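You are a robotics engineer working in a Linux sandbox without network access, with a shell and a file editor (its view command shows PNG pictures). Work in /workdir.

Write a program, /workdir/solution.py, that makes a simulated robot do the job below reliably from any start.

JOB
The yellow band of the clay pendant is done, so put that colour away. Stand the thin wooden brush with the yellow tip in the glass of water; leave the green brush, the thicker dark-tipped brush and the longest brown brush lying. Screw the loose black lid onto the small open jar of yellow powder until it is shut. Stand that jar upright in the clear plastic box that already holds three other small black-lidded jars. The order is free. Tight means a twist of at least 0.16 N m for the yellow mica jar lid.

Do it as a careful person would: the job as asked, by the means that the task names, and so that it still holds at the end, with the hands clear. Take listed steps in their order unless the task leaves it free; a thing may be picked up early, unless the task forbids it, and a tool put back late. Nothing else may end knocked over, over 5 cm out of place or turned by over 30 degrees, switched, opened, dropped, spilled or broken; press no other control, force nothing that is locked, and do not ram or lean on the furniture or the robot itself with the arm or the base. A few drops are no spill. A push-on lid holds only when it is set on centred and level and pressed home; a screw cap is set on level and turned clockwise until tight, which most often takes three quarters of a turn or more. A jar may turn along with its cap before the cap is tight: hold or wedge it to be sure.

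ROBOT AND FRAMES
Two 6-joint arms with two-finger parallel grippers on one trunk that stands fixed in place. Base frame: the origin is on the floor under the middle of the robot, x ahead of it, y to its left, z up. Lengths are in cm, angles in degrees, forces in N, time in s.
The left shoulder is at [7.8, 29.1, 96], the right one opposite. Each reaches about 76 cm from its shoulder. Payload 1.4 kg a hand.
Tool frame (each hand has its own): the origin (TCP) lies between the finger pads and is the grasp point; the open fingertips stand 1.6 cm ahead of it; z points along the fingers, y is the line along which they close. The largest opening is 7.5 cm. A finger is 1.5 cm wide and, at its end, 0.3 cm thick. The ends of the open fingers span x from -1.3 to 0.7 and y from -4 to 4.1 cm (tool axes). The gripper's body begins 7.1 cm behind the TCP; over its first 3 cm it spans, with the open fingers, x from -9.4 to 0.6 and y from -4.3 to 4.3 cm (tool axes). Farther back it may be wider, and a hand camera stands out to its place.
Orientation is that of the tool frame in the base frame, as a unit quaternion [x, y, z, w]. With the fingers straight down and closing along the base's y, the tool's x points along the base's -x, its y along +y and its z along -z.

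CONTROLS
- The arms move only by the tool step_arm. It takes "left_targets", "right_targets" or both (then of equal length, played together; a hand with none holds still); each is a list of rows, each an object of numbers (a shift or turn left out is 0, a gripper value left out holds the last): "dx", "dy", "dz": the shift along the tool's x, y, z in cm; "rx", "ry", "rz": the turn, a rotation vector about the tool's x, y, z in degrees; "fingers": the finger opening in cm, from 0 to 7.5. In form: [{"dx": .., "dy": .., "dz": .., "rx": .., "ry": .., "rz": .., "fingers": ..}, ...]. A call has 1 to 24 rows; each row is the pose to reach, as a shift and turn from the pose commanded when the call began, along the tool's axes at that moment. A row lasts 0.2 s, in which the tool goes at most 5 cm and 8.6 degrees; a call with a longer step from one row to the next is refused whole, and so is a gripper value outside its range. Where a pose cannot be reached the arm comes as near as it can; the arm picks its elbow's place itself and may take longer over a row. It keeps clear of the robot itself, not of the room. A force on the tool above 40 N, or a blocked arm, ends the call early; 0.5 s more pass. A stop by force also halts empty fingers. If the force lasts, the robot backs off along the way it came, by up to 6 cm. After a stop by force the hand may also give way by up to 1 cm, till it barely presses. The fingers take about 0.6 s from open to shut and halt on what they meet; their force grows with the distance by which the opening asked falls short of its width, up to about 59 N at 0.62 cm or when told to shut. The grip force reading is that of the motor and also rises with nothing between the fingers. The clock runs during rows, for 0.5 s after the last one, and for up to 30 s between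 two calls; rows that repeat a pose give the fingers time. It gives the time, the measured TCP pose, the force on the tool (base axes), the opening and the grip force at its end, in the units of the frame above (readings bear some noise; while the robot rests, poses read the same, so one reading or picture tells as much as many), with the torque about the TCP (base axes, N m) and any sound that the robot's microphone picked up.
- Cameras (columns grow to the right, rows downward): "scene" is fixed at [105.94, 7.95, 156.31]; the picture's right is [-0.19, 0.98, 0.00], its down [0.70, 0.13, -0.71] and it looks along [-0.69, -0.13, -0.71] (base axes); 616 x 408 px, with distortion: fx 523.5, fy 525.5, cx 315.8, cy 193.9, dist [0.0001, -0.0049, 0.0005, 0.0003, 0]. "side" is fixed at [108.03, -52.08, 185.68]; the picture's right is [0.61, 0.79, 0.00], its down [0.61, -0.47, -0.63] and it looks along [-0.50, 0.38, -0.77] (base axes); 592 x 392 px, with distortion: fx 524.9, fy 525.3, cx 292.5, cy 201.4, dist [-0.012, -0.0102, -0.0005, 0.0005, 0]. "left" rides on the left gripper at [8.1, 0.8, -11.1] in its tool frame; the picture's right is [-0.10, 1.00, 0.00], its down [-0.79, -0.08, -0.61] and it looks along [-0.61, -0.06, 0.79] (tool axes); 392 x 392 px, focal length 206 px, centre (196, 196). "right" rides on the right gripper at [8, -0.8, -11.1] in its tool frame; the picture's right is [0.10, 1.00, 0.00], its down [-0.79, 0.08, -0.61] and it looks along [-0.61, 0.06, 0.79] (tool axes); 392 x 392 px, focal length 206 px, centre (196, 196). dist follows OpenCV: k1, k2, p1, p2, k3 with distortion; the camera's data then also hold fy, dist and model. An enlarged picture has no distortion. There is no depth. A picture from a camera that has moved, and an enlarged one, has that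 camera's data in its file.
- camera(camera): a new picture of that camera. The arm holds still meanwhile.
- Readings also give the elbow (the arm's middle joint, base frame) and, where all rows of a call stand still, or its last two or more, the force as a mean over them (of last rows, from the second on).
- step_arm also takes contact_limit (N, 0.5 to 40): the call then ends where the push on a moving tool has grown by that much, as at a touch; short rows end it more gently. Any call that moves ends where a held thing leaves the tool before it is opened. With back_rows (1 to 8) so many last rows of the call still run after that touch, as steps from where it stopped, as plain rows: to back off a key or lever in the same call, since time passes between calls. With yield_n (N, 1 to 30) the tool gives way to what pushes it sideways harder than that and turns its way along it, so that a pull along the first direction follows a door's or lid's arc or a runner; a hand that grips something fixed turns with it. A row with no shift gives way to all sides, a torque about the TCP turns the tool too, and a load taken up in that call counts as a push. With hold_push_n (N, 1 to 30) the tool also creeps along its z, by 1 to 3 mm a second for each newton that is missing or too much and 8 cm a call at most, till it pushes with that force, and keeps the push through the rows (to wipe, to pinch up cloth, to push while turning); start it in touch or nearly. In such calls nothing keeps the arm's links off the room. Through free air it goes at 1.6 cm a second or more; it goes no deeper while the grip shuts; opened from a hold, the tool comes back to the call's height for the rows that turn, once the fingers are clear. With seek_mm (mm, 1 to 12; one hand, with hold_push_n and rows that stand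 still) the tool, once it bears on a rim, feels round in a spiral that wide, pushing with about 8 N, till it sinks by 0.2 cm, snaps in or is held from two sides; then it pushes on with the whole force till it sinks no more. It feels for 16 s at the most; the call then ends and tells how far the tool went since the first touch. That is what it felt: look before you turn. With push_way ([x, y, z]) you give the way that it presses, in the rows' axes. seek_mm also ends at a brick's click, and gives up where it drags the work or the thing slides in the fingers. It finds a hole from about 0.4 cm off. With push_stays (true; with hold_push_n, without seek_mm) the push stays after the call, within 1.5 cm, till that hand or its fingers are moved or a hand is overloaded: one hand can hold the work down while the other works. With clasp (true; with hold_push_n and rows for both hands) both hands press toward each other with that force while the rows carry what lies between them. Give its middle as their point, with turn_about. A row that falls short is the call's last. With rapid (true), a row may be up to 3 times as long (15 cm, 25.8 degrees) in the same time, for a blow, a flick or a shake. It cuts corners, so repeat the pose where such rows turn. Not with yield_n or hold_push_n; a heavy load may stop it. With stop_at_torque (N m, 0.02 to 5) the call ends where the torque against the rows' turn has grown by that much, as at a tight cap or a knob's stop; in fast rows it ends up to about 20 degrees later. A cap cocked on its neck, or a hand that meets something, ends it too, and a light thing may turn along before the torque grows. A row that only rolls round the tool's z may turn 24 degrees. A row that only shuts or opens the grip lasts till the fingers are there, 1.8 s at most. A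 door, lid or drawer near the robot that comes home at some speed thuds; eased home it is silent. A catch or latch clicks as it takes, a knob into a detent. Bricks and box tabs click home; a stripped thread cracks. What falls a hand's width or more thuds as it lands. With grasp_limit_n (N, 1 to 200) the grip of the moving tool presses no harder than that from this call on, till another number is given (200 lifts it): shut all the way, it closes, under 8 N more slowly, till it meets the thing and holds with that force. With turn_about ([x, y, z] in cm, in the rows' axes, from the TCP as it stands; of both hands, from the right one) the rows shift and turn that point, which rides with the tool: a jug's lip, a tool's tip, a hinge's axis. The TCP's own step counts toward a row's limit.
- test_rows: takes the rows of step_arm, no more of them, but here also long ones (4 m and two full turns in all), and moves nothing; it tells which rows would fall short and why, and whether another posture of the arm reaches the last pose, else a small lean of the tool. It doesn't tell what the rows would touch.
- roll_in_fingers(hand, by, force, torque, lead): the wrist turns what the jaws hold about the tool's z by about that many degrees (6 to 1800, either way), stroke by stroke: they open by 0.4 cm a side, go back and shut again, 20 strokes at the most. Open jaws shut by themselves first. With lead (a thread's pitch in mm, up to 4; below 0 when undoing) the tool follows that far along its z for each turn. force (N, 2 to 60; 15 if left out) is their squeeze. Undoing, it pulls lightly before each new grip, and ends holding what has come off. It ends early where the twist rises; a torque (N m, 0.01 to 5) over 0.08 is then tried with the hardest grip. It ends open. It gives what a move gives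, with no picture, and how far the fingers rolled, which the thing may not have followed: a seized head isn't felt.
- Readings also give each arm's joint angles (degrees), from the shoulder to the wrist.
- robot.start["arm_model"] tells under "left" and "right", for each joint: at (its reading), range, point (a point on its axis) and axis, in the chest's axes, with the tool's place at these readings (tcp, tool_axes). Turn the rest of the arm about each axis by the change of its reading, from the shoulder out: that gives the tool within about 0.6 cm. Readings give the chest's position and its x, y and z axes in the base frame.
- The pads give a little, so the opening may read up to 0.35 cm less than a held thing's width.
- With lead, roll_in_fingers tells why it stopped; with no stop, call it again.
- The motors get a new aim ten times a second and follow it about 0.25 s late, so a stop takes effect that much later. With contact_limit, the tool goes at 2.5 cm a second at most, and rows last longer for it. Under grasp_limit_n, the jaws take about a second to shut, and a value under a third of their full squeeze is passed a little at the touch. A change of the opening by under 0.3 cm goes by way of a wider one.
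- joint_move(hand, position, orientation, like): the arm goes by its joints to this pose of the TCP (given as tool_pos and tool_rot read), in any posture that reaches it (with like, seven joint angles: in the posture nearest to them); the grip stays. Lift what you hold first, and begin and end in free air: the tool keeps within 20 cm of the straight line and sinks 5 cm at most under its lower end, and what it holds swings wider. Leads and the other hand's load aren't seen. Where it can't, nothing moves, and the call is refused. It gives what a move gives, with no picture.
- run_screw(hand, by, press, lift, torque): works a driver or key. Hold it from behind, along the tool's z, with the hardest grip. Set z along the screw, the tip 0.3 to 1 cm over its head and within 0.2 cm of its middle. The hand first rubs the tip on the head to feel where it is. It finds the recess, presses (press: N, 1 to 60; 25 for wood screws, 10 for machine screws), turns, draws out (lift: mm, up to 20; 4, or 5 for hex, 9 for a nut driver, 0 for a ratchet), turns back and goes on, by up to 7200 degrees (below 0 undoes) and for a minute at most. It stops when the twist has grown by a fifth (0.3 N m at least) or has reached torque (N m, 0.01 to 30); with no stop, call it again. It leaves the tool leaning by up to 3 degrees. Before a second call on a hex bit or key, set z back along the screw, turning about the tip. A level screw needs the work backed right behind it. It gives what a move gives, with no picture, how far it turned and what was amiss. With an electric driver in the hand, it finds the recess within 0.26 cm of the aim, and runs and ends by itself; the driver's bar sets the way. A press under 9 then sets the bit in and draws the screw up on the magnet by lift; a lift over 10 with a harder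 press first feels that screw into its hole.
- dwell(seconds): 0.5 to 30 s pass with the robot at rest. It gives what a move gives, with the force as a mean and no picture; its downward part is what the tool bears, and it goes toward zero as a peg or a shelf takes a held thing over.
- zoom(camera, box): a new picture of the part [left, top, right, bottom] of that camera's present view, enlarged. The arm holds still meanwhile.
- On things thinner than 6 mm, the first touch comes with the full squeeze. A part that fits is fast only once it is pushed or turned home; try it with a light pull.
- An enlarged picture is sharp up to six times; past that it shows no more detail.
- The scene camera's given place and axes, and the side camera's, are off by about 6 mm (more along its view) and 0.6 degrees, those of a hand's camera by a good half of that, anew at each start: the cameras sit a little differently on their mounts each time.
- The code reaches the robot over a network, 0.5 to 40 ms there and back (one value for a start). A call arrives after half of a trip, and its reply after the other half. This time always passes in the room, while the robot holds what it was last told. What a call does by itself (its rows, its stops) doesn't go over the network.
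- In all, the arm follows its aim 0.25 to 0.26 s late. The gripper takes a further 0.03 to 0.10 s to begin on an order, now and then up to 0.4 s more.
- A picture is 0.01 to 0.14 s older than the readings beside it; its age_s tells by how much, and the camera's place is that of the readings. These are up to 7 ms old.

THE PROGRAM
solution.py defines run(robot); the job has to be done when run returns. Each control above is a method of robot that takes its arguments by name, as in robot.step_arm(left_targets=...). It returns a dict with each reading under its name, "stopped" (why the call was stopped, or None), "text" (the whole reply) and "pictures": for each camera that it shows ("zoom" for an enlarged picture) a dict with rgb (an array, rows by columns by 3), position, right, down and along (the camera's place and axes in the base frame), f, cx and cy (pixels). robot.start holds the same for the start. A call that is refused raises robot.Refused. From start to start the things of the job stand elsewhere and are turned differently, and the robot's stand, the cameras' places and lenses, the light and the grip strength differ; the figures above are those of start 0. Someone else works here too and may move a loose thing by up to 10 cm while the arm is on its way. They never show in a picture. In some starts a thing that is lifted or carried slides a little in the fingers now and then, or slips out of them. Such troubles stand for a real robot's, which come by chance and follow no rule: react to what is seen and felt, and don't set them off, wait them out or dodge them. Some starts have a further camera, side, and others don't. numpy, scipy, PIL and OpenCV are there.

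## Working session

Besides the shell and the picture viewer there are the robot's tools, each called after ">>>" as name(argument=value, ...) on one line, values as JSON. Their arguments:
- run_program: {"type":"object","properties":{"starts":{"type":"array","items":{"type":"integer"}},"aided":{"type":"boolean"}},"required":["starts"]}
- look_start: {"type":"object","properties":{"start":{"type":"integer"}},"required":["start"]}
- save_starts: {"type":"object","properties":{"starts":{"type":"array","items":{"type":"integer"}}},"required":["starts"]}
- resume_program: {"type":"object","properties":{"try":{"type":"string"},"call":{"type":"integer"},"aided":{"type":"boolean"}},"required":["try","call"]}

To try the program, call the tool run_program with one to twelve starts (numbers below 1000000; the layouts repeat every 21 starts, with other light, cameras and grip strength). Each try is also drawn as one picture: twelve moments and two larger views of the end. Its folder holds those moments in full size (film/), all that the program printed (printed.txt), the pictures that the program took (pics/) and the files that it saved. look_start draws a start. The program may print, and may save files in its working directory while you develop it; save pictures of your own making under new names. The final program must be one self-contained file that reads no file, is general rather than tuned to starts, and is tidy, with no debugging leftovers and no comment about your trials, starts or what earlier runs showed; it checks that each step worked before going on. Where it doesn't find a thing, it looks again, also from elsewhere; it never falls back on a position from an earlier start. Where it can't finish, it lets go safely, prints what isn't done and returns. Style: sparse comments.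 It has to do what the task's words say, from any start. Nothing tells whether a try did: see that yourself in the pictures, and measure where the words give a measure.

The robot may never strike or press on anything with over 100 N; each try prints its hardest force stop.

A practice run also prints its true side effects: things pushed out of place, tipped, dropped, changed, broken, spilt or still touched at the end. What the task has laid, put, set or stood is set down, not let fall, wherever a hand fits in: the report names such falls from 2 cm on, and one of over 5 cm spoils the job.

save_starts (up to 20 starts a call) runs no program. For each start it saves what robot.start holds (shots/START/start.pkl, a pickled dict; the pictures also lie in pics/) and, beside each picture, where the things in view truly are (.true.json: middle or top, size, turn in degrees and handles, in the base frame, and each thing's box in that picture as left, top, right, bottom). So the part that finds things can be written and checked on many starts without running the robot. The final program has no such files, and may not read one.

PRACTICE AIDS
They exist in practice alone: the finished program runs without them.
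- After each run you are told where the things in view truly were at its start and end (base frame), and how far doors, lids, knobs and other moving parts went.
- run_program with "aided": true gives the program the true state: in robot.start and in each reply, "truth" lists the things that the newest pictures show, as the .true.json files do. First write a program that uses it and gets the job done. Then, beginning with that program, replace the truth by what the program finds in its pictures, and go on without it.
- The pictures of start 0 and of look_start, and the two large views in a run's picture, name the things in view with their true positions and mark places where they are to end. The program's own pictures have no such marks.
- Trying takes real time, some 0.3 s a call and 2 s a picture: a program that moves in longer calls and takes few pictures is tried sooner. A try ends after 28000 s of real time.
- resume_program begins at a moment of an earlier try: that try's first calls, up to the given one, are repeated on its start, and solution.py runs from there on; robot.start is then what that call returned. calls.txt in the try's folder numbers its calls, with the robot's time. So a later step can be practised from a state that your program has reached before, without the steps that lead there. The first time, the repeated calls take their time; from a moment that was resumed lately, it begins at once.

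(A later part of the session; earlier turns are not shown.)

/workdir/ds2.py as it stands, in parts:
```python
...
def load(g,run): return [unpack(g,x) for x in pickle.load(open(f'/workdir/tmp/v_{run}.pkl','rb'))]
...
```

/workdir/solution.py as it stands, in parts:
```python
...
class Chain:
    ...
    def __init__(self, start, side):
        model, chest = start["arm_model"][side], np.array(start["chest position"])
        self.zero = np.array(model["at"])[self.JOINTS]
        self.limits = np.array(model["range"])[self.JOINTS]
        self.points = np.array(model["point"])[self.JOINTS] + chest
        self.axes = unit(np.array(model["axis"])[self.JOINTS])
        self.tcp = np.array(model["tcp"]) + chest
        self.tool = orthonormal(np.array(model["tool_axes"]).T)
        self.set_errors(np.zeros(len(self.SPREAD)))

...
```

>>> run_program(starts=[42000,231003,630021,105001,420004,840012], aided=false)

```text
start 42000: the program ran to its end; ended at 353 s after 231 calls; force stops 0; side effects: none; picture: runs/039_start42000/film.png
truly, at the start (base frame, cm): round paint brush middle [36.2, 16.5, 80.4], turned 92.0 degrees; water cup top [39.5, 3.1, 80.7], turned -90.0 degrees; yellow mica jar middle [46.1, 15.5, 81.8], turned 161.0 degrees; clear pigment box top [63.9, -15.6, 80.1], turned -116.0 degrees; short paint brush middle [39.2, 14.5, 80.4], turned -79.0 degrees; brush water glass middle [39.5, 3.2, 83.9], turned -90.0 degrees; thin paint brush middle [42.4, 16.7, 80.4], turned -69.0 degrees; yellow mica jar lid middle [43.0, 9.0, 80.8], turned -90.0 degrees; paper scrap middle [43.7, 26.5, 80.3], its own corners [[37.3, 29.0, 80.7], [43.1, 19.7, 81.3], [50.2, 23.9, 80.8], [44.3, 33.4, 80.4]], 100% lying open; long paint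 brush middle [44.9, -0.8, 80.5], turned -7.0 degrees; order form middle [37.1, -23.2, 80.0], its own corners [[30.6, -9.0, 80.1], [29.6, -36.9, 80.0], [43.6, -37.4, 80.0], [44.6, -9.5, 80.0]], 100% lying open; silicone mat middle [48.5, 17.3, 80.1], turned -90.0 degrees; oval clay pendant middle [45.0, 27.3, 80.3], turned -60.0 degrees; glitter pot lid middle [47.9, 2.9, 80.9], turned -70.0 degrees; needle tool middle [51.8, 18.8, 80.5], turned -32.0 degrees; glitter pot middle [47.9, 2.9, 80.6], turned -70.0 degrees
truly, at the end (base frame, cm): round paint brush middle [42.2, 0.9, 88.6], turned 141.0 degrees; water cup top [39.5, 3.1, 80.6], turned -90.0 degrees; yellow mica jar middle [67.0, -13.7, 81.8], turned -155.0 degrees; clear pigment box top [63.9, -15.6, 80.1], turned -116.0 degrees; order form middle [37.1, -23.2, 80.0], its own corners [[30.6, -9.0, 80.1], [29.6, -36.9, 80.0], [43.6, -37.4, 80.0], [44.6, -9.5, 80.0]], 100% lying open; paper scrap middle [43.7, 26.5, 80.3], its own corners [[37.3, 29.0, 80.7], [43.1, 19.7, 81.3], [50.2, 23.9, 80.8], [44.3, 33.4, 80.4]], 100% lying open; oval clay pendant middle [45.0, 27.3, 80.3], turned -60.0 degrees; clay scrap middle [49.0, -24.4, 84.6], turned 168.0 degrees; clear plastic bag middle [48.8, -24.3, 84.5]; clay scrap middle [48.8, -24.6, 83.9], turned -124.0 degrees; short paint brush middle [39.2, 14.5, 80.4], turned -79.0 degrees; paper wipe middle [41.8, -42.8, 80.6], its own corners [[36.2, -38.9, 80.9], [36.4, -46.9, 81.0], [47.3, -46.7, 81.1], [47.1, -38.4, 81.1]], 73% lying open; thin paint brush middle [42.4, 16.7, 80.4], turned -69.0 degrees; clay scrap middle [49.2, -24.3, 83.2], turned -170.0 degrees; purple mica jar lid middle [50.3, 34.9, 83.0], turned 92.0 degrees; clay scrap middle [48.7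, -24.6, 82.4], turned -138.0 degrees

start 231003: the program ran to its end; ended at 347 s after 214 calls; force stops 0; side effects: none; picture: runs/039_start231003/film.png
truly, at the start (base frame, cm): round paint brush middle [36.2, 16.5, 80.4], turned 92.0 degrees; water cup top [39.5, 3.1, 80.7], turned -90.0 degrees; yellow mica jar middle [46.1, 15.5, 81.8], turned 161.0 degrees; clear pigment box top [63.9, -15.6, 80.1], turned -116.0 degrees; short paint brush middle [39.2, 14.5, 80.4], turned -79.0 degrees; brush water glass middle [39.5, 3.2, 83.9], turned -90.0 degrees; thin paint brush middle [42.4, 16.7, 80.4], turned -69.0 degrees; yellow mica jar lid middle [43.0, 9.0, 80.8], turned -90.0 degrees; paper scrap middle [43.7, 26.5, 80.3], its own corners [[37.3, 29.0, 80.7], [43.1, 19.7, 81.3], [50.2, 23.9, 80.8], [44.3, 33.4, 80.4]], 100% lying open; oval clay pendant middle [45.0, 27.3, 80.3], turned -60.0 degrees; order form middle [37.1, -23.2, 80.0], its own corners [[30.6, -9.0, 80.1], [29.6, -36.9, 80.0], [43.6, -37.4, 80.0], [44.6, -9.5, 80.0]], 100% lying open; long paint brush middle [44.9, -0.8, 80.5], turned -7.0 degrees; silicone mat middle [48.5, 17.3, 80.1], turned -90.0 degrees; needle tool middle [51.8, 18.8, 80.5], turned -32.0 degrees; glitter pot lid middle [47.9, 2.9, 80.9], turned -70.0 degrees; bead pot lid middle [52.2, 11.6, 81.2], turned 67.0 degrees
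truly, at the end (base frame, cm): round paint brush middle [42.3, 1.0, 88.6], turned 142.0 degrees; water cup top [39.5, 3.1, 80.6], turned -90.0 degrees; yellow mica jar middle [67.9, -13.2, 81.8], turned -157.0 degrees; clear pigment box top [63.9, -15.6, 80.1], turned -116.0 degrees; order form middle [37.1, -23.2, 80.0], its own corners [[30.6, -9.0, 80.1], [29.6, -36.9, 80.0], [43.6, -37.4, 80.0], [44.6, -9.5, 80.0]], 100% lying open; paper scrap middle [43.7, 26.5, 80.3], its own corners [[37.3, 29.0, 80.7], [43.1, 19.7, 81.3], [50.2, 23.9, 80.8], [44.3, 33.4, 80.4]], 100% lying open; clay scrap middle [49.0, -24.4, 84.6], turned 168.0 degrees; clear plastic bag middle [48.8, -24.3, 84.5]; clay scrap middle [48.8, -24.6, 83.9], turned -124.0 degrees; oval clay pendant middle [45.0, 27.3, 80.3], turned -60.0 degrees; paper wipe middle [41.8, -42.8, 80.6], its own corners [[36.2, -38.9, 80.9], [36.4, -46.9, 81.0], [47.3, -46.7, 81.1], [47.1, -38.4, 81.1]], 73% lying open; short paint brush middle [39.2, 14.5, 80.4], turned -79.0 degrees; clay scrap middle [49.2, -24.3, 83.2], turned -170.0 degrees; clay scrap middle [48.7, -24.6, 82.4], turned -138.0 degrees; thin paint brush middle [42.4, 16.7, 80.4], turned -69.0 degrees; clay scrap middle [49.0, -24.5, 81.5], turned -164.0 degrees

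start 630021: the program ran to its end; ended at 346 s after 226 calls; force stops 0; side effects: none; picture: runs/039_start630021/film.png
truly, at the start (base frame, cm): round paint brush middle [36.2, 16.5, 80.4], turned 92.0 degrees; water cup top [39.5, 3.1, 80.7], turned -90.0 degrees; yellow mica jar middle [46.1, 15.5, 81.8], turned 161.0 degrees; clear pigment box top [63.9, -15.6, 80.1], turned -116.0 degrees; brush water glass middle [39.5, 3.2, 83.9], turned -90.0 degrees; short paint brush middle [39.2, 14.5, 80.4], turned -79.0 degrees; thin paint brush middle [42.4, 16.7, 80.4], turned -69.0 degrees; yellow mica jar lid middle [43.0, 9.0, 80.8], turned -90.0 degrees; order form middle [37.1, -23.2, 80.0], its own corners [[30.6, -9.0, 80.1], [29.6, -36.9, 80.0], [43.6, -37.4, 80.0], [44.6, -9.5, 80.0]], 100% lying open; long paint brush middle [44.9, -0.8, 80.5], turned -7.0 degrees; paper scrap middle [43.7, 26.5, 80.3], its own corners [[37.3, 29.0, 80.7], [43.1, 19.7, 81.3], [50.2, 23.9, 80.8], [44.3, 33.4, 80.4]], 100% lying open; oval clay pendant middle [45.0, 27.3, 80.3], turned -60.0 degrees; silicone mat middle [48.5, 17.3, 80.1], turned -90.0 degrees; glitter pot lid middle [47.9, 2.9, 80.9], turned -70.0 degrees; glitter pot middle [47.9, 2.9, 80.6], turned -70.0 degrees; packing slip middle [47.4, -19.8, 80.0], its own corners [[42.7, -8.7, 80.0], [38.9, -28.3, 80.0], [52.1, -30.9, 80.0], [55.9, -11.3, 80.0]], 100% lying open
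truly, at the end (base frame, cm): round paint brush middle [42.2, 1.0, 88.6], turned 142.0 degrees; water cup top [39.5, 3.1, 80.6], turned -90.0 degrees; yellow mica jar middle [66.2, -15.1, 81.8], turned -164.0 degrees; clear pigment box top [63.9, -15.6, 80.1], turned -116.0 degrees; order form middle [37.1, -23.2, 80.0], its own corners [[30.6, -9.0, 80.1], [29.6, -36.9, 80.0], [43.6, -37.4, 80.0], [44.6, -9.5, 80.0]], 100% lying open; paper scrap middle [43.7, 26.5, 80.3], its own corners [[37.3, 29.0, 80.7], [43.1, 19.7, 81.3], [50.2, 23.9, 80.8], [44.3, 33.4, 80.4]], 100% lying open; oval clay pendant middle [45.0, 27.3, 80.3], turned -60.0 degrees; clay scrap middle [49.0, -24.4, 84.6], turned 168.0 degrees; clear plastic bag middle [48.8, -24.3, 84.5]; clay scrap middle [48.8, -24.6, 83.9], turned -124.0 degrees; short paint brush middle [39.2, 14.5, 80.4], turned -79.0 degrees; paper wipe middle [41.8, -42.8, 80.6], its own corners [[36.2, -38.9, 80.9], [36.4, -46.9, 81.0], [47.3, -46.7, 81.1], [47.1, -38.4, 81.1]], 73% lying open; thin paint brush middle [42.4, 16.7, 80.4], turned -69.0 degrees; purple mica jar lid middle [50.3, 34.9, 83.0], turned 92.0 degrees; clay scrap middle [49.2, -24.3, 83.2], turned -170.0 degrees; clay scrap middle [48.7, -24.6, 82.4], turned -138.0 degrees

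start 105001: the program ran to its end; ended at 371 s after 237 calls; force stops 0; side effects: none; picture: runs/039_start105001/film.png
truly, at the start (base frame, cm): round paint brush middle [31.2, 11.5, 80.4], turned 92.0 degrees; water cup top [34.5, -1.9, 80.7], turned -90.0 degrees; yellow mica jar middle [41.1, 10.5, 81.8], turned 161.0 degrees; clear pigment box top [58.9, -20.6, 80.1], turned -116.0 degrees; brush water glass middle [34.5, -1.8, 83.9], turned -90.0 degrees; short paint brush middle [34.2, 9.5, 80.4], turned -79.0 degrees; thin paint brush middle [37.4, 11.7, 80.4], turned -69.0 degrees; long paint brush middle [39.9, -5.8, 80.5], turned -7.0 degrees; yellow mica jar lid middle [38.0, 4.0, 80.8], turned -90.0 degrees; paper scrap middle [38.7, 21.5, 80.3], its own corners [[32.3, 24.0, 80.7], [38.1, 14.7, 81.3], [45.2, 18.9, 80.8], [39.3, 28.4, 80.4]], 100% lying open; oval clay pendant middle [40.0, 22.3, 80.3], turned -60.0 degrees; silicone mat middle [43.5, 12.3, 80.1], turned -90.0 degrees; glitter pot lid middle [42.9, -2.1, 80.9], turned -70.0 degrees; order form middle [32.1, -28.2, 80.0], its own corners [[25.6, -14.0, 80.1], [24.6, -41.9, 80.0], [38.6, -42.4, 80.0], [39.6, -14.5, 80.0]], 100% lying open; needle tool middle [46.8, 13.8, 80.5], turned -32.0 degrees; glitter pot middle [42.9, -2.1, 80.6], turned -70.0 degrees
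truly, at the end (base frame, cm): round paint brush middle [35.9, -5.1, 88.7], turned 110.0 degrees; water cup top [34.5, -1.9, 80.6], turned -90.0 degrees; yellow mica jar middle [62.2, -18.6, 81.8], turned 3.0 degrees; clear pigment box top [58.9, -20.6, 80.1], turned -116.0 degrees; order form middle [32.1, -28.2, 80.0], its own corners [[25.6, -14.0, 80.1], [24.6, -41.9, 80.0], [38.6, -42.4, 80.0], [39.6, -14.5, 80.0]], 100% lying open; clay scrap middle [44.0, -29.4, 84.6], turned 168.0 degrees; clear plastic bag middle [43.8, -29.3, 84.5]; clay scrap middle [43.8, -29.6, 83.9], turned -124.0 degrees; purple mica jar lid middle [45.3, 29.9, 83.0], turned 92.0 degrees; paper scrap middle [38.7, 21.5, 80.3], its own corners [[32.3, 24.0, 80.7], [38.1, 14.7, 81.3], [45.2, 18.9, 80.8], [39.3, 28.4, 80.4]], 100% lying open; clay scrap middle [44.2, -29.3, 83.2], turned -170.0 degrees; oval clay pendant middle [40.0, 22.3, 80.3], turned -60.0 degrees; clay scrap middle [43.7, -29.6, 82.4], turned -138.0 degrees; clay scrap middle [44.0, -29.5, 81.5], turned -164.0 degrees; purple mica jar middle [45.3, 29.9, 81.8], turned 92.0 degrees; clay scrap middle [43.9, -29.5, 80.7], turned -150.0 degrees

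start 420004: the program ran to its end; ended at 350 s after 214 calls; force stops 0; side effects: none; picture: runs/039_start420004/film.png
truly, at the start (base frame, cm): round paint brush middle [31.2, 11.5, 80.4], turned 92.0 degrees; water cup top [34.5, -1.9, 80.7], turned -90.0 degrees; yellow mica jar middle [41.1, 10.6, 81.8], turned 161.0 degrees; clear pigment box top [58.9, -20.6, 80.1], turned -116.0 degrees; brush water glass middle [34.5, -1.8, 83.9], turned -90.0 degrees; short paint brush middle [34.2, 9.5, 80.4], turned -79.0 degrees; thin paint brush middle [37.4, 11.7, 80.4], turned -69.0 degrees; paper scrap middle [38.7, 21.5, 80.3], its own corners [[32.3, 24.0, 80.7], [38.1, 14.7, 81.3], [45.2, 18.9, 80.8], [39.3, 28.4, 80.4]], 100% lying open; yellow mica jar lid middle [38.0, 4.0, 80.8], turned -90.0 degrees; oval clay pendant middle [40.0, 22.3, 80.3], turned -60.0 degrees; silicone mat middle [43.5, 12.4, 80.1], turned -90.0 degrees; long paint brush middle [39.9, -5.8, 80.5], turned -7.0 degrees; needle tool middle [46.8, 13.8, 80.5], turned -32.0 degrees; glitter pot lid middle [42.9, -2.1, 80.9], turned -70.0 degrees; bead pot lid middle [47.2, 6.6, 81.2], turned 67.0 degrees; glitter pot middle [42.9, -2.1, 80.6], turned -70.0 degrees
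truly, at the end (base frame, cm): round paint brush middle [36.7, -4.5, 88.7], turned 128.0 degrees; water cup top [34.5, -1.9, 80.6], turned -90.0 degrees; yellow mica jar middle [61.9, -19.2, 81.8], turned -19.0 degrees; clear pigment box top [58.9, -20.6, 80.1], turned -116.0 degrees; order form middle [32.1, -28.2, 80.0], its own corners [[25.6, -14.0, 80.1], [24.6, -41.9, 80.0], [38.6, -42.4, 80.0], [39.6, -14.5, 80.0]], 100% lying open; clay scrap middle [44.0, -29.4, 84.6], turned 168.0 degrees; clear plastic bag middle [43.8, -29.3, 84.5]; clay scrap middle [43.8, -29.6, 83.9], turned -124.0 degrees; clay scrap middle [44.2, -29.3, 83.2], turned -170.0 degrees; clay scrap middle [43.7, -29.6, 82.4], turned -138.0 degrees; purple mica jar lid middle [45.3, 29.9, 83.0], turned 92.0 degrees; paper scrap middle [38.7, 21.5, 80.3], its own corners [[32.3, 24.0, 80.7], [38.1, 14.7, 81.3], [45.2, 18.9, 80.8], [39.3, 28.4, 80.4]], 100% lying open; oval clay pendant middle [40.0, 22.3, 80.3], turned -60.0 degrees; clay scrap middle [44.0, -29.5, 81.5], turned -164.0 degrees; clay scrap middle [43.9, -29.5, 80.7], turned -150.0 degrees; packing slip middle [42.4, -24.8, 80.0], its own corners [[37.7, -13.7, 80.0], [33.9, -33.3, 80.0], [47.1, -35.9, 80.0], [50.9, -16.3, 80.0]], 100% lying open

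start 840012: the program ran to its end; ended at 347 s after 212 calls; force stops 0; side effects: none; picture: runs/039_start840012/film.png
truly, at the start (base frame, cm): round paint brush middle [31.2, 11.5, 80.4], turned 92.0 degrees; water cup top [34.5, -1.9, 80.7], turned -90.0 degrees; yellow mica jar middle [41.1, 10.6, 81.8], turned 161.0 degrees; clear pigment box top [58.9, -20.6, 80.1], turned -116.0 degrees; brush water glass middle [34.5, -1.8, 83.9], turned -90.0 degrees; short paint brush middle [34.2, 9.5, 80.4], turned -79.0 degrees; thin paint brush middle [37.4, 11.7, 80.4], turned -69.0 degrees; long paint brush middle [39.9, -5.8, 80.5], turned -7.0 degrees; paper scrap middle [38.7, 21.5, 80.3], its own corners [[32.3, 24.0, 80.7], [38.1, 14.7, 81.3], [45.2, 18.9, 80.8], [39.3, 28.4, 80.4]], 100% lying open; yellow mica jar lid middle [38.0, 4.0, 80.8], turned -90.0 degrees; oval clay pendant middle [40.0, 22.3, 80.3], turned -60.0 degrees; silicone mat middle [43.5, 12.4, 80.1], turned -90.0 degrees; glitter pot lid middle [42.9, -2.1, 80.9], turned -70.0 degrees; glitter pot middle [42.9, -2.1, 80.6], turned -70.0 degrees; needle tool middle [46.8, 13.8, 80.5], turned -32.0 degrees; order form middle [32.1, -28.2, 80.0], its own corners [[25.6, -14.0, 80.1], [24.6, -41.9, 80.0], [38.6, -42.4, 80.0], [39.6, -14.5, 80.0]], 100% lying open
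truly, at the end (base frame, cm): round paint brush middle [36.8, -4.5, 88.7], turned 131.0 degrees; water cup top [34.5, -1.9, 80.6], turned -90.0 degrees; yellow mica jar middle [62.4, -18.6, 81.8], turned 12.0 degrees; clear pigment box top [58.9, -20.6, 80.1], turned -116.0 degrees; order form middle [32.1, -28.2, 80.0], its own corners [[25.6, -14.0, 80.1], [24.6, -41.9, 80.0], [38.6, -42.4, 80.0], [39.6, -14.5, 80.0]], 100% lying open; clay scrap middle [44.0, -29.4, 84.6], turned 168.0 degrees; clear plastic bag middle [43.8, -29.3, 84.5]; clay scrap middle [43.8, -29.6, 83.9], turned -124.0 degrees; clay scrap middle [44.2, -29.3, 83.2], turned -170.0 degrees; clay scrap middle [43.7, -29.6, 82.4], turned -138.0 degrees; purple mica jar lid middle [45.3, 29.9, 83.0], turned 92.0 degrees; paper scrap middle [38.7, 21.5, 80.3], its own corners [[32.3, 24.0, 80.7], [38.1, 14.7, 81.3], [45.2, 18.9, 80.8], [39.3, 28.4, 80.4]], 100% lying open; oval clay pendant middle [40.0, 22.3, 80.3], turned -60.0 degrees; clay scrap middle [44.0, -29.5, 81.5], turned -164.0 degrees; clay scrap middle [43.9, -29.5, 80.7], turned -150.0 degrees; purple mica jar middle [45.3, 29.9, 81.8], turned 92.0 degrees
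```

```bash
cd /workdir && cat runs/039_*/printed.txt | wc -c && cat > t39.py <<'EOF'
import glob,json,cv2,numpy as np
J={2468:(67.6,-18.4),33311:(67.4,-18.9),57290:(66.3,-18.9),88888:(67.2,-18.2),161803:(67.4,-17.9),244949:(67.3,-19.1),314159:(67.5,-18.8),447213:(66.8,-18.2),577215:(66.6,-18.3),662607:(67.5,-18.3),835711:(67.0,-18.6),990099:(62.2,-19.2),42000:(67.0,-13.7),231003:(67.9,-13.2),630021:(66.2,-15.1),105001:(62.2,-18.6),420004:(61.9,-19.2),840012:(62.4,-18.6)}
tiles=[]
for s,xy in J.items():
    d=glob.glob(f'runs/03[89]_start{s}')[0];best=None
    for f in sorted(glob.glob(d+'/pics/*.json'),key=lambda f:int(f.split('/')[-1].split('_')[0]))[-36:]:
        c=json.load(open(f))
        if 'position' not in c or c['position'][2]<140: continue
        im=cv2.imread(f[:-5]+'.png');x=(np.array([*xy,81.8])-c['position'])@np.array([c['right'],c['down'],c['along']]).T
        k=c['f']/x[2];u=x[:2]*k+[c['cx'],c['cy']];m=min(u[0],u[1],im.shape[1]-u[0],im.shape[0]-u[1])/k
        score=min(m,4)+k/10
        if best is None or score>best[0]: best=score,im,u,k
    _,im,u,k=best;z=17/k
    t=cv2.warpAffine(im,np.array([[z,0,95-z*u[0]],[0,z,95-z*u[1]]]),(190,190),flags=cv2.INTER_CUBIC)
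    cv2.putText(t,str(s),(3,14),0,0.45,(0,255,0),1);tiles.append(t)
cv2.imwrite('tmp/ends.png',np.vstack([np.hstack(tiles[i:i+6]) for i in (0,6,12)]))
EOF
python3 t39.py; cmp solution.py tmp/final_038.py && echo unchanged
```

```text
0
unchanged
```

View /workdir/tmp/ends.png

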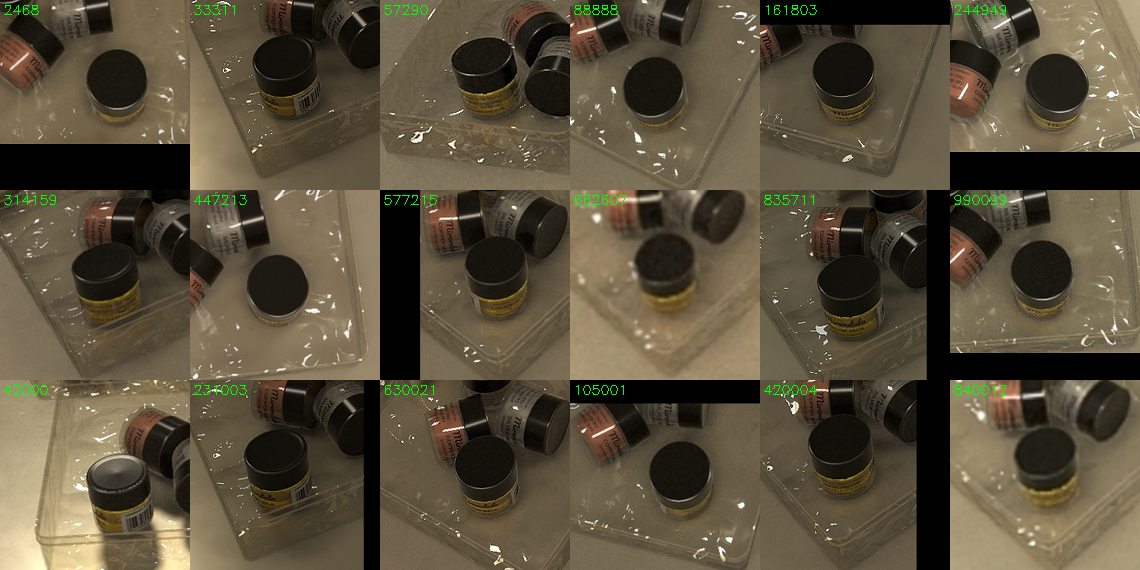

